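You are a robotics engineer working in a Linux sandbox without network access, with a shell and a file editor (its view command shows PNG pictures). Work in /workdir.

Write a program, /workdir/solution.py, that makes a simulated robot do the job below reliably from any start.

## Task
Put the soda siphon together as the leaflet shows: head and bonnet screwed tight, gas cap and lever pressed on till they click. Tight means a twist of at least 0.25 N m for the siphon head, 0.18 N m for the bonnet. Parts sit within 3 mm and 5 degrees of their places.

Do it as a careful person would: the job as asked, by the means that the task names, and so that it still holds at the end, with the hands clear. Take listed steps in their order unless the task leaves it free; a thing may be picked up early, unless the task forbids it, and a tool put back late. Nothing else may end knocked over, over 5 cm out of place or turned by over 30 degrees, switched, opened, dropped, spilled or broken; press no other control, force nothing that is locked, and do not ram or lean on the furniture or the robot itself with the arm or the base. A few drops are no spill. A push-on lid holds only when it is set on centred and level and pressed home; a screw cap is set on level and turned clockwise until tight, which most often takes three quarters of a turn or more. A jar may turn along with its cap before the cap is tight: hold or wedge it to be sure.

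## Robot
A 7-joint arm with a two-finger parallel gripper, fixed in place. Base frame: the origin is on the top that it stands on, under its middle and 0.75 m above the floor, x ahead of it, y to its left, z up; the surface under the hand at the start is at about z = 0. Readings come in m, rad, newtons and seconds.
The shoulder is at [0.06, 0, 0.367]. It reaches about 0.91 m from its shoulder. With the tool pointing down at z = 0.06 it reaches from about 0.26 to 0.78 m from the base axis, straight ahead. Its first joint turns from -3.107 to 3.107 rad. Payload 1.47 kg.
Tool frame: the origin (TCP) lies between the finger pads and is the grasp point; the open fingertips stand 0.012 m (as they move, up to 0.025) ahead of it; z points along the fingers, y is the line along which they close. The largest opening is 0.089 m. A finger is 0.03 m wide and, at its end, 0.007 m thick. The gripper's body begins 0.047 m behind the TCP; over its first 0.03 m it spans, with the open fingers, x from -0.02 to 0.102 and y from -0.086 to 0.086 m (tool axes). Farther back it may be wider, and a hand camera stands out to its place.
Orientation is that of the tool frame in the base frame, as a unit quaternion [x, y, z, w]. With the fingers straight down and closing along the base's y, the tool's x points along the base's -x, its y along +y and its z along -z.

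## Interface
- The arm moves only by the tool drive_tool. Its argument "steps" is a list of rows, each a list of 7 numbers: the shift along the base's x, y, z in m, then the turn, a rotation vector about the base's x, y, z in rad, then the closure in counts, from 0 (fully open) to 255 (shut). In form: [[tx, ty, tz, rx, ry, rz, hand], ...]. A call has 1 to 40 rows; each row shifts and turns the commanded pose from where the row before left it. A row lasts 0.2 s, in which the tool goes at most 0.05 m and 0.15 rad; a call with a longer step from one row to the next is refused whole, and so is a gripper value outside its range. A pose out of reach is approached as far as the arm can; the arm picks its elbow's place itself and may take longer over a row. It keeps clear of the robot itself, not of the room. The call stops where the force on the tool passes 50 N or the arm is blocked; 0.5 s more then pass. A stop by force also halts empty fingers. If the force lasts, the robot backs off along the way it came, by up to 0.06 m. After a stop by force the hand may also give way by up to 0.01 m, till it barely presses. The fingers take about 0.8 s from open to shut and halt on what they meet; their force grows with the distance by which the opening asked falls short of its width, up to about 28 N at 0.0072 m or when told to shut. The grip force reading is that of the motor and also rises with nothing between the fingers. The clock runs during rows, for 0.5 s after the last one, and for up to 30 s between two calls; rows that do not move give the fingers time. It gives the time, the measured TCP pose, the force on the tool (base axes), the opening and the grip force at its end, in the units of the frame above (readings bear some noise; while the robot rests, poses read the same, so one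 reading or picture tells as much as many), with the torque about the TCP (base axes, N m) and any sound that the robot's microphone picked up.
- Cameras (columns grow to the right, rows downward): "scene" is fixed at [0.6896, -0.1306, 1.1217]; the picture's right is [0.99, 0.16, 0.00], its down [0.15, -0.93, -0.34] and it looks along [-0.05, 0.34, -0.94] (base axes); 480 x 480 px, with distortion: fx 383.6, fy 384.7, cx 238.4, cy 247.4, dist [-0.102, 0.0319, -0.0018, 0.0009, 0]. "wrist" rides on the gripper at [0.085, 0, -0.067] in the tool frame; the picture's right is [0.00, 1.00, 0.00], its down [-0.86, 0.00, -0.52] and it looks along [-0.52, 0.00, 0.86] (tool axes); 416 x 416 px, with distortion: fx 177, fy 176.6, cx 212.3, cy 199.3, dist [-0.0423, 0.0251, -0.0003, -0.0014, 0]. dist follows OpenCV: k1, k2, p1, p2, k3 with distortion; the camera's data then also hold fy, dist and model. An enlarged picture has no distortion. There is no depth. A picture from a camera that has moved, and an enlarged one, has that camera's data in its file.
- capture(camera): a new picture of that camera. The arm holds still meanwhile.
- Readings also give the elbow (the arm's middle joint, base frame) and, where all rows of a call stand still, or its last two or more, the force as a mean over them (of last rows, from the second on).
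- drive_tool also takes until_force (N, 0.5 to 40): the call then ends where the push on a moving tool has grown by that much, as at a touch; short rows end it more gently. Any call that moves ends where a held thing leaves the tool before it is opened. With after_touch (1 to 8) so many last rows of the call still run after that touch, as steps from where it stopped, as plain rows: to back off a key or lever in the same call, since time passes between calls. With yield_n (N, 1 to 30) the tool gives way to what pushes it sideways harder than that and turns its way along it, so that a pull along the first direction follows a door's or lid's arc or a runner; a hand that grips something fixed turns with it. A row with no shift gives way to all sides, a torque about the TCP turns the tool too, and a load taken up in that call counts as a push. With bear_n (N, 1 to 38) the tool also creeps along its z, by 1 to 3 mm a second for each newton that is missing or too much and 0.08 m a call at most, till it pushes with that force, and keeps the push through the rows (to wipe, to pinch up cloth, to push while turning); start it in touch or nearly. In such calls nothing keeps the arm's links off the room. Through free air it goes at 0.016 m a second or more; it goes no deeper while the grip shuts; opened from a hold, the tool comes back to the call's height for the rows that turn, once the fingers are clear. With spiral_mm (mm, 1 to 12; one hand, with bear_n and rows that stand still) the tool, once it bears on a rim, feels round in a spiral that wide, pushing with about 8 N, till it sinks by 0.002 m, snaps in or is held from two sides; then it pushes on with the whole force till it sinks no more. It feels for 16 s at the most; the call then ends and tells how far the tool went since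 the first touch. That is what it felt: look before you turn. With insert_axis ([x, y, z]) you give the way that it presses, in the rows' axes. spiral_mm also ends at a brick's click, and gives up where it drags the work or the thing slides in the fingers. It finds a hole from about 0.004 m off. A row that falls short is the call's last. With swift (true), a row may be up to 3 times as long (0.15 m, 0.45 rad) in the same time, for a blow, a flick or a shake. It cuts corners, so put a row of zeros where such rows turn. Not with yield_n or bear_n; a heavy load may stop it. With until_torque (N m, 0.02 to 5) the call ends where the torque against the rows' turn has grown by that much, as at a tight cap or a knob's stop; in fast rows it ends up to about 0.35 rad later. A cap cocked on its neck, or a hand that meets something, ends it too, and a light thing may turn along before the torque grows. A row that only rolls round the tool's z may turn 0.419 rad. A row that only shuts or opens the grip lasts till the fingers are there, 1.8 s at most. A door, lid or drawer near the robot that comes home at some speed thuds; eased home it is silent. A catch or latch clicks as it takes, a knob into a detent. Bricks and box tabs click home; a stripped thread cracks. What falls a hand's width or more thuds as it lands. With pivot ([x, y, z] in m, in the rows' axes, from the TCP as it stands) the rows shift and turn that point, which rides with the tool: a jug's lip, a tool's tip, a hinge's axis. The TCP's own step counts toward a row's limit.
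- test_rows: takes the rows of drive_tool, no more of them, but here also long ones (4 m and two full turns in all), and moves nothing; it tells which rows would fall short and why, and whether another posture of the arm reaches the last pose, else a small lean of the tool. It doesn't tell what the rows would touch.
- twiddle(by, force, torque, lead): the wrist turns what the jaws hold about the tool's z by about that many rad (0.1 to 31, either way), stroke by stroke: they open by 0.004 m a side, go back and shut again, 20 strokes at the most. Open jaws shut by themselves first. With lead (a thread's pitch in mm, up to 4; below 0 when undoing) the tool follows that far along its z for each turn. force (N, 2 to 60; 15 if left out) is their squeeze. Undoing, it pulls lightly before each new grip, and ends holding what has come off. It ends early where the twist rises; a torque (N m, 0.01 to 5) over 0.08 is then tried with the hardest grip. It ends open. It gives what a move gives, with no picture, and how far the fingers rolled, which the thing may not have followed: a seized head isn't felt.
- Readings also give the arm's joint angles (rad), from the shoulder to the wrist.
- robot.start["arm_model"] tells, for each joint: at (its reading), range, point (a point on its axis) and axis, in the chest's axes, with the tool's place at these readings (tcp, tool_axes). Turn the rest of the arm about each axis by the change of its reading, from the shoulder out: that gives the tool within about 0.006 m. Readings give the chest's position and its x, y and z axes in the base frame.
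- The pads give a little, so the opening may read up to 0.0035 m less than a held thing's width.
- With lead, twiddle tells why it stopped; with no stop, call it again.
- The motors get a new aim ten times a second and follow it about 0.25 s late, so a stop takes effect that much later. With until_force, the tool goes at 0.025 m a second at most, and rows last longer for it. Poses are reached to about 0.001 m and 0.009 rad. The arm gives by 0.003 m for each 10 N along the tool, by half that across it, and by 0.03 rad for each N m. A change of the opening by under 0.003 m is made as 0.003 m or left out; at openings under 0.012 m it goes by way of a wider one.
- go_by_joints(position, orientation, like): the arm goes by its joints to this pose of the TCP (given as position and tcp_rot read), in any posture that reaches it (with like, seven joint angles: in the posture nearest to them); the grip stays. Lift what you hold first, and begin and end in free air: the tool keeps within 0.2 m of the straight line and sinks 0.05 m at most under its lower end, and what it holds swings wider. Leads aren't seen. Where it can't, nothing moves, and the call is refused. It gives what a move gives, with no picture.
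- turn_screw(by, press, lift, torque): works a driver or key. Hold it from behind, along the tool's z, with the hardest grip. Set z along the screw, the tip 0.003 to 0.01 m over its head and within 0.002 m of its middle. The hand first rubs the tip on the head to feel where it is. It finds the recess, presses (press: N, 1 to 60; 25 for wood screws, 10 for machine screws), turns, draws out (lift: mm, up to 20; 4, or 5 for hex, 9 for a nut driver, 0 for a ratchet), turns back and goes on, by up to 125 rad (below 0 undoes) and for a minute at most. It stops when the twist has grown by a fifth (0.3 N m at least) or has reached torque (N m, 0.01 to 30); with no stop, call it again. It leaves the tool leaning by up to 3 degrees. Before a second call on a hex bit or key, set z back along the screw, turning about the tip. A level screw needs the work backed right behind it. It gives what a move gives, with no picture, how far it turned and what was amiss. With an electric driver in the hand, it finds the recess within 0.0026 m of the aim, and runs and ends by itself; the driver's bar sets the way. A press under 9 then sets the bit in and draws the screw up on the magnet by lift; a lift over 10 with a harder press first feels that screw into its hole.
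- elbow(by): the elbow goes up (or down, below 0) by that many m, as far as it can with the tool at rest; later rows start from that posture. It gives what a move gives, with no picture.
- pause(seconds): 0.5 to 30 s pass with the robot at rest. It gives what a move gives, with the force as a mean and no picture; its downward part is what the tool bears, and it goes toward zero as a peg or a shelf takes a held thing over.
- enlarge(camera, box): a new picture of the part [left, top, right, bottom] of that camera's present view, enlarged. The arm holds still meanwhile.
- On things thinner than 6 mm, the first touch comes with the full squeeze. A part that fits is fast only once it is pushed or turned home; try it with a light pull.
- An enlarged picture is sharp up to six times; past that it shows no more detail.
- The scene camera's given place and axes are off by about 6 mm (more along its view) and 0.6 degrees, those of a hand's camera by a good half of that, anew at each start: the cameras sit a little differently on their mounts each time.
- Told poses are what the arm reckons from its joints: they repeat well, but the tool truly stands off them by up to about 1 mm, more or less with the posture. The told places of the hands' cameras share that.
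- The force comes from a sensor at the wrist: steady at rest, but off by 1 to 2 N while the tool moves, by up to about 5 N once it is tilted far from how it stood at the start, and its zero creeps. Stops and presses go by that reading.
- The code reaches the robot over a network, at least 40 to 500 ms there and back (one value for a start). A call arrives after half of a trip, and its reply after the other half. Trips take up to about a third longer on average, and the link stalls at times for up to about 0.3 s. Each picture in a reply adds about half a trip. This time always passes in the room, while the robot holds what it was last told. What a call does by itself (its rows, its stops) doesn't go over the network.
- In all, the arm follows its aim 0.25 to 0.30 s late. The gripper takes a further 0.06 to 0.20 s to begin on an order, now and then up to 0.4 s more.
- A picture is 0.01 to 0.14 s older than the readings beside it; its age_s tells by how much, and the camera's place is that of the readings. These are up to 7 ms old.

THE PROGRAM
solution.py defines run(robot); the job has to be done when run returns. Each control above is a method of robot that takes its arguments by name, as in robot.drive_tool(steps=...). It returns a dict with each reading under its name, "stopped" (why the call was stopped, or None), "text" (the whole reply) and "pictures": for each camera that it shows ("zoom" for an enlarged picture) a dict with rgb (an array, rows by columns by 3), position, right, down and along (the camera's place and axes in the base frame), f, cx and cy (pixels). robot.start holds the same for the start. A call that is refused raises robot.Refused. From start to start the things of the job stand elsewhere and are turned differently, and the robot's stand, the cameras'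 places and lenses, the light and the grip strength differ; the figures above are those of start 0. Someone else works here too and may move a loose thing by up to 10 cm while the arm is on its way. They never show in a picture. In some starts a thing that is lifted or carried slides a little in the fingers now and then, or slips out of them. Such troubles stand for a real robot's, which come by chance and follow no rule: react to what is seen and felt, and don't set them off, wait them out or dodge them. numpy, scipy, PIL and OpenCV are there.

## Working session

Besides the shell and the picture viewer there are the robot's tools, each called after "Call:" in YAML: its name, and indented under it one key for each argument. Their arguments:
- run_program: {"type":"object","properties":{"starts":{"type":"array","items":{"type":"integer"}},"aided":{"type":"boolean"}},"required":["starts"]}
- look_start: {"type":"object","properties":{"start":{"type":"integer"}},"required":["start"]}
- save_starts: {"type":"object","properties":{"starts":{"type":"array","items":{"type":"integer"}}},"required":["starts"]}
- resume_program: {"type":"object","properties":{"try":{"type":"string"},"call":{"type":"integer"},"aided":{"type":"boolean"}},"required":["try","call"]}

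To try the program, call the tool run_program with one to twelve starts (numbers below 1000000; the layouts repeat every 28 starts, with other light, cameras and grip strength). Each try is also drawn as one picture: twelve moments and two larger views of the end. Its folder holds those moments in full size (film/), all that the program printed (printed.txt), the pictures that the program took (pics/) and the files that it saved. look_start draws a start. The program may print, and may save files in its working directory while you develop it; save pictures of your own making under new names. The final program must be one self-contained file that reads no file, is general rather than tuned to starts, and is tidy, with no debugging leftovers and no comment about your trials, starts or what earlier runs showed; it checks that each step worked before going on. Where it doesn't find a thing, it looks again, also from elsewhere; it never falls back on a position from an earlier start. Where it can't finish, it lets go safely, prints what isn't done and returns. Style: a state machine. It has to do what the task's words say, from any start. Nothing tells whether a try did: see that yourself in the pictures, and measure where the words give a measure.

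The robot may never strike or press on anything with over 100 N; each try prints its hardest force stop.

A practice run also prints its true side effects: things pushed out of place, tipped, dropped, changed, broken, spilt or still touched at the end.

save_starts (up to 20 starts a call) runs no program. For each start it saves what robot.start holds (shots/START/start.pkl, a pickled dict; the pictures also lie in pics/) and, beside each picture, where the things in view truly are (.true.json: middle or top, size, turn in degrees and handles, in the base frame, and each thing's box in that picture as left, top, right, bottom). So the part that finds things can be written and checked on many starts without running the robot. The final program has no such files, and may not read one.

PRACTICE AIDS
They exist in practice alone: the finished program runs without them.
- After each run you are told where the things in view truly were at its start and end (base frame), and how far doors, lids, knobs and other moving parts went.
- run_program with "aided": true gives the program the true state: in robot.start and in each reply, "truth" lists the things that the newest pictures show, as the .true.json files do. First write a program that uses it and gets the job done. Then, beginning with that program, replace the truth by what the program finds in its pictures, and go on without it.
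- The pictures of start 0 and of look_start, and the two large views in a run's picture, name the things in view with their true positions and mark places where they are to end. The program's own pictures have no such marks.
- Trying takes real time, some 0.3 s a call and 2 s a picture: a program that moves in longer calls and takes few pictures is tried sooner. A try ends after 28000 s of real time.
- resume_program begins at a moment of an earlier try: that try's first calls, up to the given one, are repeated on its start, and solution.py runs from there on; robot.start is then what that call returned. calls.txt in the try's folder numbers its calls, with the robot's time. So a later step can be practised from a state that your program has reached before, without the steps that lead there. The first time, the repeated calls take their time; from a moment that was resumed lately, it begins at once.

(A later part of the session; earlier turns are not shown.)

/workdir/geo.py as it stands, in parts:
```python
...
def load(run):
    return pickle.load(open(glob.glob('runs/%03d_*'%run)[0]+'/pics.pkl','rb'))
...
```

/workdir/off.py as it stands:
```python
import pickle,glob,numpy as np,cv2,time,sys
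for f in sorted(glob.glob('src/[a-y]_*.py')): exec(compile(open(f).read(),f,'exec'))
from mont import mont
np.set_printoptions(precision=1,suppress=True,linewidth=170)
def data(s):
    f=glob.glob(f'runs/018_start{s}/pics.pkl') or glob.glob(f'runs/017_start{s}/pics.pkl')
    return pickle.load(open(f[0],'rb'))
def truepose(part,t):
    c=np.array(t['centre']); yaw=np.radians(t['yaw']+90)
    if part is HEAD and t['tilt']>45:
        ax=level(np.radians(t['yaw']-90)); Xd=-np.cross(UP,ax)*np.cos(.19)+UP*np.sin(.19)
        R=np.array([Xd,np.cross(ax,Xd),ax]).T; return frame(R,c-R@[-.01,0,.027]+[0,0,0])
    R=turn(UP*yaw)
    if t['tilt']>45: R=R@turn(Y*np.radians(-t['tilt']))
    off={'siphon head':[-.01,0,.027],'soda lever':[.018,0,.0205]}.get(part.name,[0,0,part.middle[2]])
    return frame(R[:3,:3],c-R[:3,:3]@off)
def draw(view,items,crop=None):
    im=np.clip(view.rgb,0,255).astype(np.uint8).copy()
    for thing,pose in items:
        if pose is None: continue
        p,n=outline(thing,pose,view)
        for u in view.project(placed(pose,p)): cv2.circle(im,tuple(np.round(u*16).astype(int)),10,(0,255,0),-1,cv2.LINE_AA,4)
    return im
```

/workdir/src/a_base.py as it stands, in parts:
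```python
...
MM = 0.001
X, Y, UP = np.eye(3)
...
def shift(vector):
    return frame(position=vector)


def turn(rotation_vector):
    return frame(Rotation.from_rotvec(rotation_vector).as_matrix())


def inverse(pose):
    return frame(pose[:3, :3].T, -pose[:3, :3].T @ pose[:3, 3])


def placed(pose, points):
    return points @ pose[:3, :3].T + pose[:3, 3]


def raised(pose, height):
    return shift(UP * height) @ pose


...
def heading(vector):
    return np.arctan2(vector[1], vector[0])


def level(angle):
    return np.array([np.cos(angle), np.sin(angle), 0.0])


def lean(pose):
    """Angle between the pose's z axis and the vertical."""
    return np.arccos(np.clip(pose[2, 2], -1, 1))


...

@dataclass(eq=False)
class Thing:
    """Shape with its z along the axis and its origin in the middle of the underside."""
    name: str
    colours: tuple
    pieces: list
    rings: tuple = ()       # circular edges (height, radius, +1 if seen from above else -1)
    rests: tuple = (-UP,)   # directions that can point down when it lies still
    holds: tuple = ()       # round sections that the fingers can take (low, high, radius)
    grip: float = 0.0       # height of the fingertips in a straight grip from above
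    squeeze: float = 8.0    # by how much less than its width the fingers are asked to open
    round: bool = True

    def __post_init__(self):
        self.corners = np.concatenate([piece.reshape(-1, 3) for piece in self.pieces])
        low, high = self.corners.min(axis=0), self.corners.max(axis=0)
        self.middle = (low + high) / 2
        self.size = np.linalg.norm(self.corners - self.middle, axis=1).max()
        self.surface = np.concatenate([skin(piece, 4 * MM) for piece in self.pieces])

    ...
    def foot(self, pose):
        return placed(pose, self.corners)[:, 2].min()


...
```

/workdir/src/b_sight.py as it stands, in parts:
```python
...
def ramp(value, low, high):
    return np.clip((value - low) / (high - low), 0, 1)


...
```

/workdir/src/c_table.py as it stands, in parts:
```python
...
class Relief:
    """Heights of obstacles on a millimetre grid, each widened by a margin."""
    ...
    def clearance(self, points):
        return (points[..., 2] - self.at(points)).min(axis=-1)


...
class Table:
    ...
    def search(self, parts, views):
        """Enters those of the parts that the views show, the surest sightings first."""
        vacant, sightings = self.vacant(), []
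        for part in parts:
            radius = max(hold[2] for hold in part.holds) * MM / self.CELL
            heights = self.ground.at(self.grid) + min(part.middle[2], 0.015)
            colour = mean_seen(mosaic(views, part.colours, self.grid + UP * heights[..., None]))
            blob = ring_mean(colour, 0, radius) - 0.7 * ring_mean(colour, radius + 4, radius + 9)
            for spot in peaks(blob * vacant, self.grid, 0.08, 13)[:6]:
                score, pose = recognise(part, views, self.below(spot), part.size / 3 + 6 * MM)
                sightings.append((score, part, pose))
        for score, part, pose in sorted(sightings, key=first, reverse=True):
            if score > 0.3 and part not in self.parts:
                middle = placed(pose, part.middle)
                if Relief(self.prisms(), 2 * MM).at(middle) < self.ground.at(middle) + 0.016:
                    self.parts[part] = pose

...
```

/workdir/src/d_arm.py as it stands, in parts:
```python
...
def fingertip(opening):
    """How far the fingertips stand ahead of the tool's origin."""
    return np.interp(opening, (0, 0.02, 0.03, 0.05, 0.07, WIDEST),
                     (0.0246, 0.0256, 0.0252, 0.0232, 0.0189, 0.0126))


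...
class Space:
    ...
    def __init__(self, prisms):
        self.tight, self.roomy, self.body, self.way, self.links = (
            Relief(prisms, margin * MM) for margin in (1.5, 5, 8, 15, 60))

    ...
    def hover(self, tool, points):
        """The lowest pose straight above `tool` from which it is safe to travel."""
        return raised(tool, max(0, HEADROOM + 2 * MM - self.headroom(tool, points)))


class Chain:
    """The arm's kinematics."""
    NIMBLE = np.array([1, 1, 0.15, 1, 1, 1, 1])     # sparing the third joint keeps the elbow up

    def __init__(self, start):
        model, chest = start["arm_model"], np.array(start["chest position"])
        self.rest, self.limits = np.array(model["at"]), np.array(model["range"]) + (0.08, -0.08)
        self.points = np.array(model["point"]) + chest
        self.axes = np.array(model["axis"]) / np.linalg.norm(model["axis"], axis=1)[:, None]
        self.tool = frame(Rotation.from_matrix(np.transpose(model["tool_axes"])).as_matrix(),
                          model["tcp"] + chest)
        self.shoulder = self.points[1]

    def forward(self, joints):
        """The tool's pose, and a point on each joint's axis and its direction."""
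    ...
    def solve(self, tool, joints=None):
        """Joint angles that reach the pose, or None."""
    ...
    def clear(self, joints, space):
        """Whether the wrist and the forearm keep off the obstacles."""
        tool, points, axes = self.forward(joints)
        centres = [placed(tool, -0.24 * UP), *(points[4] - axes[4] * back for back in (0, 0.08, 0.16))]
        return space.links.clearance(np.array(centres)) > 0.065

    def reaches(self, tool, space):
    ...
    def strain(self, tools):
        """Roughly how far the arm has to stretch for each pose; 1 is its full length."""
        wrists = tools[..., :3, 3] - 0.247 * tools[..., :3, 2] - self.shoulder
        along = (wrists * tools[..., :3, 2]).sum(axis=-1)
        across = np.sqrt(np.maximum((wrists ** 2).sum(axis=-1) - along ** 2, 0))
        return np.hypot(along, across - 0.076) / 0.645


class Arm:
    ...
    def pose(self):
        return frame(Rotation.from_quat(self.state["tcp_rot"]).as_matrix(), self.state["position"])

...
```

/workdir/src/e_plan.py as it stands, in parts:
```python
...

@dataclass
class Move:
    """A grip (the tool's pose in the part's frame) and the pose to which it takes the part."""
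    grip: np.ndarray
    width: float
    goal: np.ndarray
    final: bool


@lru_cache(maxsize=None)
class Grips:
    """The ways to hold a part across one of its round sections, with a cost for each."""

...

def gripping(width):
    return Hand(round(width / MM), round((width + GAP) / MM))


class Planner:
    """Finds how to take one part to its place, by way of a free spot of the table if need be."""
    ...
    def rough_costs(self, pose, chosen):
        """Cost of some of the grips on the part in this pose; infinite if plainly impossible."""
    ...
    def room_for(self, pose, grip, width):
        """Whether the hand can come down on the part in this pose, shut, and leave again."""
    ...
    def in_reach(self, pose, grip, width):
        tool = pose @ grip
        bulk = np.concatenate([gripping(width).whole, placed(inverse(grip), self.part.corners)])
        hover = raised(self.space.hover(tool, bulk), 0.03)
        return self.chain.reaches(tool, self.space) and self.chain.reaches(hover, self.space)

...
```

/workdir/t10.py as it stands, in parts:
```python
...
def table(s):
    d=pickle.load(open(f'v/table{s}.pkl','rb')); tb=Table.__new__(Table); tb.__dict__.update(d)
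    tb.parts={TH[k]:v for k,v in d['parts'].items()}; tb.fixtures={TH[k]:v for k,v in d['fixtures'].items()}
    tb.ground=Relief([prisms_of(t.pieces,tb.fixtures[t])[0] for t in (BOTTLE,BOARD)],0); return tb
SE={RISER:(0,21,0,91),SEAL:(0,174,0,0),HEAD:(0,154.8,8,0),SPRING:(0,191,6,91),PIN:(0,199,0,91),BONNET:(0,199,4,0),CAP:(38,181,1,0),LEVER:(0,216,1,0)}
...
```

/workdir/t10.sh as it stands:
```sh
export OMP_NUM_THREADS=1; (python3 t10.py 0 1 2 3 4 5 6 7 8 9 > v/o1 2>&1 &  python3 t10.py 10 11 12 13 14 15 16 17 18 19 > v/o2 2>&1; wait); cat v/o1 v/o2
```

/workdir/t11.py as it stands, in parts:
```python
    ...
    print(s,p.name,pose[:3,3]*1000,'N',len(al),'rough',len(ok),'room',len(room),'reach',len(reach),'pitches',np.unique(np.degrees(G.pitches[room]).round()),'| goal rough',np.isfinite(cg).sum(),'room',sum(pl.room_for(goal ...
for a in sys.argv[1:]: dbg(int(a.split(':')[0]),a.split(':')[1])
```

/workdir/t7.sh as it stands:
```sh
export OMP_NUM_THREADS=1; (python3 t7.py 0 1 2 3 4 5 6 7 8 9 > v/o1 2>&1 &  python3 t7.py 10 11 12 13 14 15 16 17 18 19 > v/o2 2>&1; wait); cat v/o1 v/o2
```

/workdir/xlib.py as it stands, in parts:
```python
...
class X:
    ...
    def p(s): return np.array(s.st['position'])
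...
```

```bash
cd /workdir && python3 - <<'EOF'
import re
s=open('src/a_base.py').read()
s=s.replace('''@dataclass(eq=False)
class Thing:''','''@dataclass
class Hold:
    """Section of a part that the fingers can take: round, or flat if `facings` are given."""
    low: float
    high: float
    radius: float
    x: float = 0.0
    facings: tuple = ()     # turns about the axis from a grip that shuts along the part's y


@dataclass(eq=False)
class Thing:''')
s=s.replace("    holds: tuple = ()       # round sections that the fingers can take (low, high, radius)\n","    holds: tuple = ()\n")
def f(m):
    return 'holds=('+re.sub(r'\((\d)',r'Hold(\1',m.group(1))+')'
s=re.sub(r'holds=\(((?:\([\d., ]+\),? ?)+)\)',f,s)
s=s.replace("holds=(Hold(0, 12.6, 19.4),), grip=2.5, round=False)","\n    holds=(Hold(0, 12.6, 19.4), Hold(22, 31, 8, -12, (0, 180)), Hold(30, 41, 35.6, 19, (90, 270))),\n    grip=2.5, round=False)").replace(", \n    holds",",\n    holds")
open('src/a_base.py','w').write(s)
s=open('src/c_table.py').read()
s=s.replace("radius = max(hold[2] for hold in part.holds) * MM / self.CELL","radius = part.girth * MM / self.CELL")
open('src/c_table.py','w').write(s)
s=open('src/a_base.py').read()
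s=s.replace("        self.surface =","        self.girth = max((hold.radius for hold in self.holds if not hold.facings), default=0)\n        self.surface =")
open('src/a_base.py','w').write(s)
s=open('src/e_plan.py').read()
a=s.index('@lru_cache(maxsize=None)\nclass Grips'); b=s.index('def gripping')
s=s[:a]+'''def pad_places(hold, pitch, girth):
    """Places (x, z) for the middle of the fingertips' end on a hold, each with a cost.

    The steps take in the places where a corner just clears the table under a lying part and
    under a standing one. The cost grows as less of the hold lies well inside the pads.
    """
    sin, cos = np.sin(pitch), np.cos(pitch)
    heights = np.arange(hold.low + 0.5, hold.high)
    for x, z in product((1.8 + 16 * abs(cos) - girth) % 3 + np.arange(-21, 16, 3),
                        (1.8 + 16 * sin - hold.low) % 3 + np.arange(hold.low - 18, hold.high + 16, 3)):
        aside, along = np.meshgrid(np.array([-2, 0, 2]) - x, heights - z)
        across, depth = aside * cos - along * sin, aside * sin + along * cos
        on_pad = (np.abs(across) < 15.3) & (depth > 0.7) & (depth < 30)
        if on_pad.all() if hold.facings else (on_pad.sum(axis=0) >= (2, 4, 2)).all():
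            yield x, z, (ramp(on_pad.sum() / 3, 14, 0) + 0.02 * abs(across[on_pad].mean())
                         + 0.04 * abs(depth[on_pad].mean() - 8) ** 0.5)


@lru_cache(maxsize=None)
class Grips:
    """The ways to hold a part; the straight grips from above come first and cost least."""

    def __init__(self, part):
        def rolls(degrees):
            return np.array([turn(UP * np.radians(angle)) for angle in degrees])

        def tool(hold, x, z, pitch):
            return (shift(np.array([x, 0, z]) * MM) @ turn(Y * (np.pi + pitch))
                    @ shift(-UP * fingertip(2 * hold.radius * MM)))

        main = part.holds[0]
        straight = rolls(range(0, 360, 10 if part.round else 180)) @ tool(main, 0, part.grip, 0)
        entries = [(straight, main, 0, -1)]
        for hold, pitch in product(part.holds, np.radians(range(0, 166, 15))):
            bases = shift(X * hold.x * MM) @ rolls(hold.facings or range(0, 360, 15))
            for (x, z, cost), flip in product(pad_places(hold, pitch, part.girth), rolls((0, 180))):
                entries.append((bases @ tool(hold, x, z, pitch) @ flip, hold, pitch + 1e-3, cost))
        self.poses = np.concatenate([entry[0] for entry in entries])
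        self.widths, self.pitches, self.costs = np.concatenate(
            [[(2 * hold.radius * MM, pitch, cost)] * len(poses) for poses, hold, pitch, cost in entries]).T


'''+s[b:]
open('src/e_plan.py','w').write(s)
s=open('t11.py').read()
s=s.replace("for a in sys.argv","""    if not reach:
        for i in room[:60:10]:
            tool=pose@G.poses[i]; bulk=np.concatenate([gripping(G.widths[i]).whole,placed(inverse(G.poses[i]),p.corners)]); hv=raised(pl.space.hover(tool,bulk),.03)
            q=ch.solve(tool); print('   tilt',np.degrees(np.pi-lean(tool)).round(),'strain',ch.strain(tool).round(3),'hover z',hv[2,3].round(3),'ik',q,q is not None and ch.clear(q,pl.space),ch.solve(hv) is not None)
for a in sys.argv""")
open('t11.py','w').write(s)
EOF
grep -n "holds=" src/a_base.py; python3 t11.py 0:ever 2:ever 5:ever
```

```text
169:    holds=(Hold(153, 164, 6), Hold(95, 150, 4)), grip=155)
172:    holds=(Hold(0, 8, 13),), grip=1.8, squeeze=2.2)
179:    holds=(Hold(0, 29, 21.8), Hold(36, 54, 10.8)), grip=12, round=False)
182:    holds=(Hold(0, 22, 5.8),), grip=14, squeeze=2.6)
186:    rings=((42, 1.8, 1),), rests=(-UP, X), holds=(Hold(22, 39, 3.4), Hold(14, 22, 8)), grip=25)
190:    holds=(Hold(0, 27, 15.4),), grip=9)
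193:    rests=(-UP, X, UP), holds=(Hold(0, 15, 9),), grip=7.5)
200:    holds=(Hold(0, 12.6, 19.4), Hold(22, 31, 8, -12, (0, 180)), Hold(30, 41, 35.6, 19, (90, 270))),
0 soda lever [875.9 194.4   0. ] N 51514 rough 15 room 4 reach 0 pitches [60.] | goal rough 2 room 2 reach 2
   tilt 60.0 strain 0.987 hover z 0.085 ik [ 0.3  1.6 -0.1  0.6 -1.7  0.3  2. ] False True
2 soda lever [175.1 -63.    0. ] N 51514 rough 349 room 145 reach 30 pitches [30. 45. 60. 75.] | goal rough 2 room 2 reach 2
5 soda lever [727.  333.4   0. ] N 51514 rough 538 room 184 reach 0 pitches [15. 30. 45. 60.] | goal rough 2 room 2 reach 2
   tilt 30.0 strain 0.894 hover z 0.121 ik [ 0.4  1.1  0.   1.3  0.8  0.4 -1.3] False True
   tilt 30.0 strain 0.92 hover z 0.088 ik [ 0.4  1.2  0.   1.2  0.7  0.4 -1.2] False True
   tilt 30.0 strain 0.91 hover z 0.088 ik [ 0.4  1.2  0.   1.3  0.6  0.2 -0.9] False True
   tilt 15.0 strain 0.942 hover z 0.096 ik [ 0.4  1.2  0.   1.1  0.2  0.7 -0.8] False True
   tilt 15.0 strain 0.956 hover z 0.099 ik [ 0.4  1.2  0.   1.   0.2  0.7 -0.8] False True
   tilt 15.0 strain 0.945 hover z 0.086 ik [ 0.5  1.2  0.   1.1  0.   0.6 -0.1] False True
```

```bash
cd /workdir && python3 - <<'EOF'
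s=open('src/a_base.py').read()
s=s.replace("Hold(22, 31, 8, -12, (0, 180)), Hold(30, 41, 35.6, 19, (90, 270))),\n    grip","Hold(30, 37, 6.4, 32, (0, 180)),\n           Hold(30, 41, 35.6, 19, (90, 270))), grip")
open('src/a_base.py','w').write(s)
s=open('src/d_arm.py').read()
s=s.replace('''        self.tight, self.roomy, self.body, self.way, self.links = (
            Relief(prisms, margin * MM) for margin in (1.5, 5, 8, 15, 60))''','''        self.tight, self.roomy, self.body, self.way = (
            Relief(prisms, margin * MM) for margin in (1.5, 5, 8, 15))''')
s=s.replace('''        centres = [placed(tool, -0.24 * UP), *(points[4] - axes[4] * back for back in (0, 0.08, 0.16))]
        return space.links.clearance(np.array(centres)) > 0.065
''','''        balls = [(placed(tool, -0.235 * UP), 0.045), (points[4], 0.068),
                 *((points[4] - axes[4] * back, 0.045) for back in np.arange(0.06, 0.3, 0.05))]
        skins = np.concatenate([centre + radius * self.UNDERSIDE for centre, radius in balls])
        return space.way.clearance(skins) > 0.015
''')
s=s.replace('''keeps the elbow up
''','''keeps the elbow up
    UNDERSIDE = np.array([level(around) * np.cos(down) - UP * np.sin(down)
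                          for around, down in product(np.arange(12) * np.pi / 6, (0, 0.6, 1.2))])
''')
open('src/d_arm.py','w').write(s)
EOF
time sh t10.sh
```

```text
0: |head 11>90S 0>0 2s |nnet 30>30S 0>0 1s |ever 45>45S 0>0 1s
1: |tube 15>15 1s |head 16>75S 0>0 2s
2: |head 30>60S 0>0 2s |nnet 15>15S 0>0 2s |ever 30>30S 0>0 0s
3: |head 11>11L 60>30S 0>0 5s |ever 30>30S 0>0 1s
4: |head 30>60S 0>0 2s
5: |head 4>90S 0>0 1s |ever FAIL 5s
6: |head 16>75S 0>0 1s |nnet 45>45S 0>0 0s
7: |head 24>75S 0>0 1s | pin 15>15 3s | cap 45>45S 0>0 0s
8: |head 61>30S 0>0 1s |nnet 15>15S 0>0 1s
9: |seal 45>45S 0>0 0s |head 30>60S 0>0 2s | pin 15>15 1s |nnet 30>30S 0>0 0s |ever 30>30S 0>0 1s
10: |head 16>75S 0>0 2s |nnet 15>15S 0>0 1s
11: |tube 15>15 2s |seal 45>45S 0>0 0s |head 30>60S 0>0 2s
12: |tube 15>15 1s |head 46>45S 0>0 2s | cap 0>0S 0>0 1s
13: |head 48>45S 0>0 1s |ring 15>15 1s
14: |tube 30>30 0s |head 24>75S 0>0 1s
15: |head 19>90S 0>0 1s |ring 15>15 2s | cap 15>15S 0>0 0s
16: |tube 15>15 5s |head 60>30S 0>0 1s
17: |tube 15>15 2s |head 4>4L 60>30S 0>0 7s | pin 15>15 1s |nnet 15>15S 0>0 2s |ever 15>15S 0>0 1s
18: |seal 30>30S 0>0 0s |head 60>30S 0>0 1s |ring 30>30S 0>0 3s | pin 15>15 2s
19: |head 18>18L 30>60S 0>0 5s |nnet 15>15S 0>0 1s | cap 30>30S 0>0 0s |ever 15>15S 0>0 1s
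real	1m28.549s
user	2m36.756s
sys	0m7.747s
```

```bash
cd /workdir && cat > t12.py <<'EOF'
from t10 import *
s=5; name='ever'
tb=table(s); ch=Chain(pickle.load(open(f'shots/{s}/start.pkl','rb'))); T=data(s)[-1]['truth']
for p in PARTS[1:]:
    tp=truepose(p,T[p.name]); tb.parts[p]=raised(tp,tb.ground.at(tp[:3,3])-p.foot(tp))
base=shift(tb.bore*[1,1,0])@turn(UP*s)
for p in PARTS:
    x,z,rel,st=SE[p]; seat=base@shift((x*MM,0,z*MM)); pose=tb.parts[p]
    if p.name.endswith(name): break
    tb.parts[p]=seat
print(np.degrees(heading(pose[:,0])),T['leaflet'] if 'leaflet' in T else '')
pl=Planner(p,tb,ch); G=pl.grips; al=np.arange(len(G.costs)); c=pl.rough_costs(pose,al); ok=np.flatnonzero(np.isfinite(c)); ok=ok[np.argsort((c+G.costs)[ok])]
res={}
for i in ok:
    tool=pose@G.poses[i]; k=(round(G.widths[i]*1000),round(np.degrees(heading(-tool[:,2]))),round(np.degrees(np.pi-lean(tool))))
    if res.get(k,'room')!='room': continue
    if not pl.room_for(pose,G.poses[i],G.widths[i]): res[k]='room'; continue
    q=ch.solve(tool)
    res[k]='ik' if q is None else f'clear J6 {(ch.forward(q)[1][4]*1000).round()}' if not ch.clear(q,pl.space) else 'hover' if not pl.in_reach(pose,G.poses[i],G.widths[i]) else 'OK'
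for k in sorted(res): print(k,res[k],end='; ')
EOF
python3 t12.py
```

```text
59.99999999999999 {'name': 'leaflet', 'centre': [0.796, 0.534, 0.133], 'size': [0.42, 0.193, 0.265], 'yaw': 1.0, 'tilt': 0, 'foot_top_z': [0.0, 0.265]}
(13, -120, 30) clear J6 [602. 254. 244.]; (13, -120, 45) clear J6 [593. 250. 229.]; (13, -120, 60) room; (13, -120, 75) room; (39, -165, 15) clear J6 [593. 275. 249.]; (39, -165, 30) room; (39, -165, 45) room; (39, -165, 60) room; (39, -150, 15) clear J6 [599. 267. 248.]; (39, -150, 30) clear J6 [557. 253. 207.]; (39, -150, 45) room; (39, -150, 60) room; (39, -135, 15) clear J6 [607. 260. 250.]; (39, -135, 30) clear J6 [569. 258. 220.]; (39, -135, 45) room; (39, -135, 60) room; (39, -120, 15) clear J6 [619. 253. 254.]; (39, -120, 30) clear J6 [591. 242. 232.]; (39, -120, 45) room; (39, -120, 60) room; (39, -105, 15) clear J6 [635. 248. 258.]; (39, -105, 30) clear J6 [620. 224. 240.]; (39, -105, 45) room; (39, -105, 60) room; (39, -90, 30) clear J6 [651. 212. 246.]; (39, -90, 45) clear J6 [655. 168. 222.]; (39, -90, 60) clear J6 [661. 127. 184.]; (39, 150, 15) room; (39, 150, 30) room; (39, 165, 15) room; (39, 165, 30) room; (39, 165, 45) room; (39, 165, 60) room; (39, 180, 15) clear J6 [589. 287. 252.]; (39, 180, 30) room; (39, 180, 45) room; (39, 180, 60) room; 
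```

```bash
cd /workdir && ls runs/018_start0 runs/018_start0/pics | head -24; cat runs/018_start0/pics/$(ls runs/018_start0/pics | grep json | sed -n 5p); head -5 runs/018_start0/calls.txt; df -h . | tail -1
```

```text
runs/018_start0:
calls.txt
film
film.png
pics
pics.pkl
printed.txt
solution.py

runs/018_start0/pics:
000_scene.json
000_scene.png
000_wrist.json
000_wrist.png
003_zoom.json
003_zoom.png
006_zoom.json
006_zoom.png
009_zoom.json
009_zoom.png
010_zoom.json
010_zoom.png
011_zoom.json
011_zoom.png
{"position": [0.5453, 0.1958, 0.4867], "right": [-0.96, 0.2802, -0.0012], "down": [0.2395, 0.823, 0.5151], "along": [0.1454, 0.4941, -0.8572], "f": 452.2, "cx": 546.9, "cy": 336.1, "age_s": 0.03}1 6.4 s go_by_joints
2 6.5 s enlarge
3 13.8 s go_by_joints
4 13.8 s enlarge
5 20.5 s go_by_joints
/dev/vda        252G  2.5G   79G   3% /
```

```bash
cd /workdir && ls && wc -l src/*.py && cat src/a_base.py
```

```text
c1.py
c2.py
c3.py
c4.py
e1.py
e10.py
e11.py
e12.py
e13.py
e14.py
e15.py
e2.py
e3.py
e4.py
e5.py
e6.py
e7.py
e8.py
e9.py
g1.py
g2.py
geo.py
mont.py
off.py
pics
pm.py
runs
shots
solution.py
src
start0
t1.py
t10.py
t10.sh
t11.py
t12.py
t2.py
t3.py
t4.py
t5.py
t6.py
t7.py
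t7.sh
t8.py
t9.py
v
xlib.py
  215 src/a_base.py
  287 src/b_sight.py
  139 src/c_table.py
  242 src/d_arm.py
  149 src/e_plan.py
 1032 total
"""Puts the soda siphon together as its leaflet shows.

The hand camera finds every part by its colour and outline. A part that lies, or stands where
the hand cannot come straight down on it, is first stood on a free spot of the table. Each part
is then set in its place by touch, screwed or pressed home, and checked by sight.
Lengths are in metres, except in the shape tables, which are in millimetres.
"""
from dataclasses import dataclass
from enum import Enum, auto
from functools import lru_cache
from itertools import product
from operator import itemgetter

import cv2
import numpy as np
from scipy.ndimage import maximum_filter
from scipy.optimize import least_squares
from scipy.spatial.transform import Rotation

MM = 0.001
X, Y, UP = np.eye(3)
first = itemgetter(0)


class Setback(Exception):
    """A step did not work out; the state machine recovers and tries again."""


# ----------------------------------------------------------------------------- poses

def frame(rotation=np.eye(3), position=(0, 0, 0)):
    pose = np.eye(4)
    pose[:3, :3], pose[:3, 3] = rotation, position
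    return pose


def shift(vector):
    return frame(position=vector)


def turn(rotation_vector):
    return frame(Rotation.from_rotvec(rotation_vector).as_matrix())


def inverse(pose):
    return frame(pose[:3, :3].T, -pose[:3, :3].T @ pose[:3, 3])


def placed(pose, points):
    return points @ pose[:3, :3].T + pose[:3, 3]


def raised(pose, height):
    return shift(UP * height) @ pose


def about(centre, motion):
    return shift(centre) @ motion @ shift(-centre)


def turn_between(start, end):
    return Rotation.from_matrix(end[:3, :3] @ start[:3, :3].T).as_rotvec()


def wrapped(angle):
    return (angle + np.pi) % (2 * np.pi) - np.pi


def heading(vector):
    return np.arctan2(vector[1], vector[0])


def level(angle):
    return np.array([np.cos(angle), np.sin(angle), 0.0])


def lean(pose):
    """Angle between the pose's z axis and the vertical."""
    return np.arccos(np.clip(pose[2, 2], -1, 1))


def flat_distance(a, b):
    return np.hypot(a[0] - b[0], a[1] - b[1])


def looking(position, direction, tilt=0.0):
    """Tool pointing down, its camera looking along the heading `direction`."""
    return shift(position) @ turn(UP * direction) @ turn(Y * (np.pi - tilt))


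# ----------------------------------------------------------------------------- shapes
# A shape is a list of convex pieces; a piece is a pair of end faces with matching corners.

def rod(start, end, radius, end_radius=None, sides=32):
    start, end = np.array(start, float), np.array(end, float)
    axis = (end - start) / np.linalg.norm(end - start)
    angles = np.arange(sides)[:, None] * 2 * np.pi / sides
    circle = np.cos(angles) * np.cross(Y, axis) + np.sin(angles) * Y
    return np.array([start + radius * circle, end + (end_radius or radius) * circle]) * MM


def drum(low, high, radius, top_radius=None, x=0, y=0, sides=32):
    return rod((x, y, low), (x, y, high), radius, top_radius, sides)


def box(xs, ys, zs):
    corners = [(xs[0], ys[0]), (xs[1], ys[0]), (xs[1], ys[1]), (xs[0], ys[1])]
    return np.array([[(x, y, z) for x, y in corners] for z in zs]) * MM


def skin(piece, spacing):
    """Points spread over the surface of a piece."""
    def spread(a, b):
        return np.linspace(a, b, int(np.linalg.norm(b - a, axis=-1).max() / spacing) + 2)

    rims = np.concatenate(spread(piece, np.roll(piece, 1, axis=1))[:-1], axis=1)
    faces = spread(rims, rims.mean(axis=1, keepdims=True))
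    points = np.concatenate([spread(*rims).reshape(-1, 3), faces.reshape(-1, 3)])
    return points[np.unique(np.round(points / spacing * 1.5), axis=0, return_index=True)[1]]


@dataclass
class Hold:
    """Section of a part that the fingers can take: round, or flat if `facings` are given."""
    low: float
    high: float
    radius: float
    x: float = 0.0
    facings: tuple = ()     # turns about the axis from a grip that shuts along the part's y


@dataclass(eq=False)
class Thing:
    """Shape with its z along the axis and its origin in the middle of the underside."""
    name: str
    colours: tuple
    pieces: list
    rings: tuple = ()       # circular edges (height, radius, +1 if seen from above else -1)
    rests: tuple = (-UP,)   # directions that can point down when it lies still
    holds: tuple = ()
    grip: float = 0.0       # height of the fingertips in a straight grip from above
    squeeze: float = 8.0    # by how much less than its width the fingers are asked to open
    round: bool = True

    def __post_init__(self):
        self.corners = np.concatenate([piece.reshape(-1, 3) for piece in self.pieces])
        low, high = self.corners.min(axis=0), self.corners.max(axis=0)
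        self.middle = (low + high) / 2
        self.size = np.linalg.norm(self.corners - self.middle, axis=1).max()
        self.girth = max((hold.radius for hold in self.holds if not hold.facings), default=0)
        self.surface = np.concatenate([skin(piece, 4 * MM) for piece in self.pieces])

    def resting(self, down, yaw, spot):
        """Pose in which it rests, `down` pointing down, with its middle over `spot`."""
        down = np.array(down) / np.linalg.norm(down)
        axis = np.cross(down, -UP) if abs(down[2]) < 1 else X
        pose = turn(UP * yaw) @ turn(axis / np.linalg.norm(axis) * np.arccos(-down[2]))
        middle = placed(pose, self.middle)
        return shift(spot - np.array([*middle[:2], self.foot(pose)])) @ pose

    def foot(self, pose):
        return placed(pose, self.corners)[:, 2].min()


RISER = Thing(
    "riser tube", ("grey",),
    [drum(0, 150, 4), drum(150, 153, 13), drum(153, 163.5, 6), drum(163.5, 166, 6, 4)],
    rings=((166, 2.8, 1), (153, 13, 1)), rests=((1, 0, -0.06),),
    holds=(Hold(153, 164, 6), Hold(95, 150, 4)), grip=155)
SEAL = Thing(
    "neck seal", ("grey", "black"), [drum(0, 8, 13)], rings=((8, 6.7, 1),),
    holds=(Hold(0, 8, 13),), grip=1.8, squeeze=2.2)
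HEAD = Thing(
    "siphon head", ("red", "brass"),
    [drum(0, 29, 21.8), drum(29, 33, 21), drum(33, 36, 13.6), drum(36, 54, 10.8),
     box((15, 45), (-6.2, 6.2), (18.2, 24.8)), drum(24.8, 36.5, 4.6, x=38),
     rod((-15, 0, 26), (-47.3, 0, 28.8), 5), rod((-47.3, 0, 28.8), (-59.3, 0, 12.5), 5)],
    rings=((54, 10.8, 1),), rests=(-UP, (-0.19, 1, 0), (-0.19, -1, 0)),
    holds=(Hold(0, 29, 21.8), Hold(36, 54, 10.8)), grip=12, round=False)
SPRING = Thing(
    "valve spring", ("grey",), [drum(0, 22, 5.9)], rings=((21.5, 4.2, 1),), rests=(-UP, X),
    holds=(Hold(0, 22, 5.8),), grip=14, squeeze=2.6)
PIN = Thing(
    "valve pin", ("brass",),
    [drum(0, 14, 2.9), drum(14, 22, 8), drum(22, 39, 3.5), drum(39, 42, 3.5, 1.8)],
    rings=((42, 1.8, 1),), rests=(-UP, X), holds=(Hold(22, 39, 3.4), Hold(14, 22, 8)), grip=25)
BONNET = Thing(
    "bonnet", ("grey", "black"), [drum(0, 27, 15.1)],
    rings=((27, 4.3, 1), (27, 15.1, 1), (0, 11, -1)), rests=(-UP, X, UP),
    holds=(Hold(0, 27, 15.4),), grip=9)
CAP = Thing(
    "gas cap", ("blue",), [drum(0, 14, 9), drum(14, 15, 9, 8)], rings=((0, 5, -1),),
    rests=(-UP, X, UP), holds=(Hold(0, 15, 9),), grip=7.5)
LEVER = Thing(
    "soda lever", ("blue",),
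    [drum(0, 12.6, 19.4), box((-16.5, -7.7), (-8, 8), (12.6, 33)),
     box((-16.8, 12.3), (-4.9, 4.9), (27, 31)),
     placed(shift((0.0123, 0, 0.029)) @ turn(Y * -0.22), box((0, 43), (-6.4, 6.4), (-2, 2)))],
    rests=(-UP, (0.2, 1, 0.25), (0.2, -1, 0.25)),
    holds=(Hold(0, 12.6, 19.4), Hold(30, 37, 6.4, 32, (0, 180)),
           Hold(30, 41, 35.6, 19, (90, 270))), grip=2.5, round=False)
PARTS = (RISER, SEAL, HEAD, SPRING, PIN, BONNET, CAP, LEVER)

BORE = Thing("bore", ("black",), [drum(0, 0.01, 9.2)])
HOLDER = Thing("holder", (), [drum(5, 26, 72, sides=6)])
POST = Thing("post", (), [drum(14, 168, 14, x=-55, y=15)])
BOTTLE = Thing(
    "bottle", ("brown", "red"),
    [box((-75, 75), (-75, 75), (0, 5)), *HOLDER.pieces, drum(26, 35, 49, sides=6),
     drum(35, 140, 40), drum(140, 152, 33), drum(152, 171, 15)])
BOARD = Thing(
    "peg board", ("brown",),
    [box((-85, 85), (-45, 45), (0, 14)), *POST.pieces, drum(14, 24, 3.5), drum(14, 31, 10, x=52)])
STAND = Thing(
    "robot's stand", (), [box((-160, 128), (-140, 230), (0, 102)), drum(102, 450, 68, x=60)])
```

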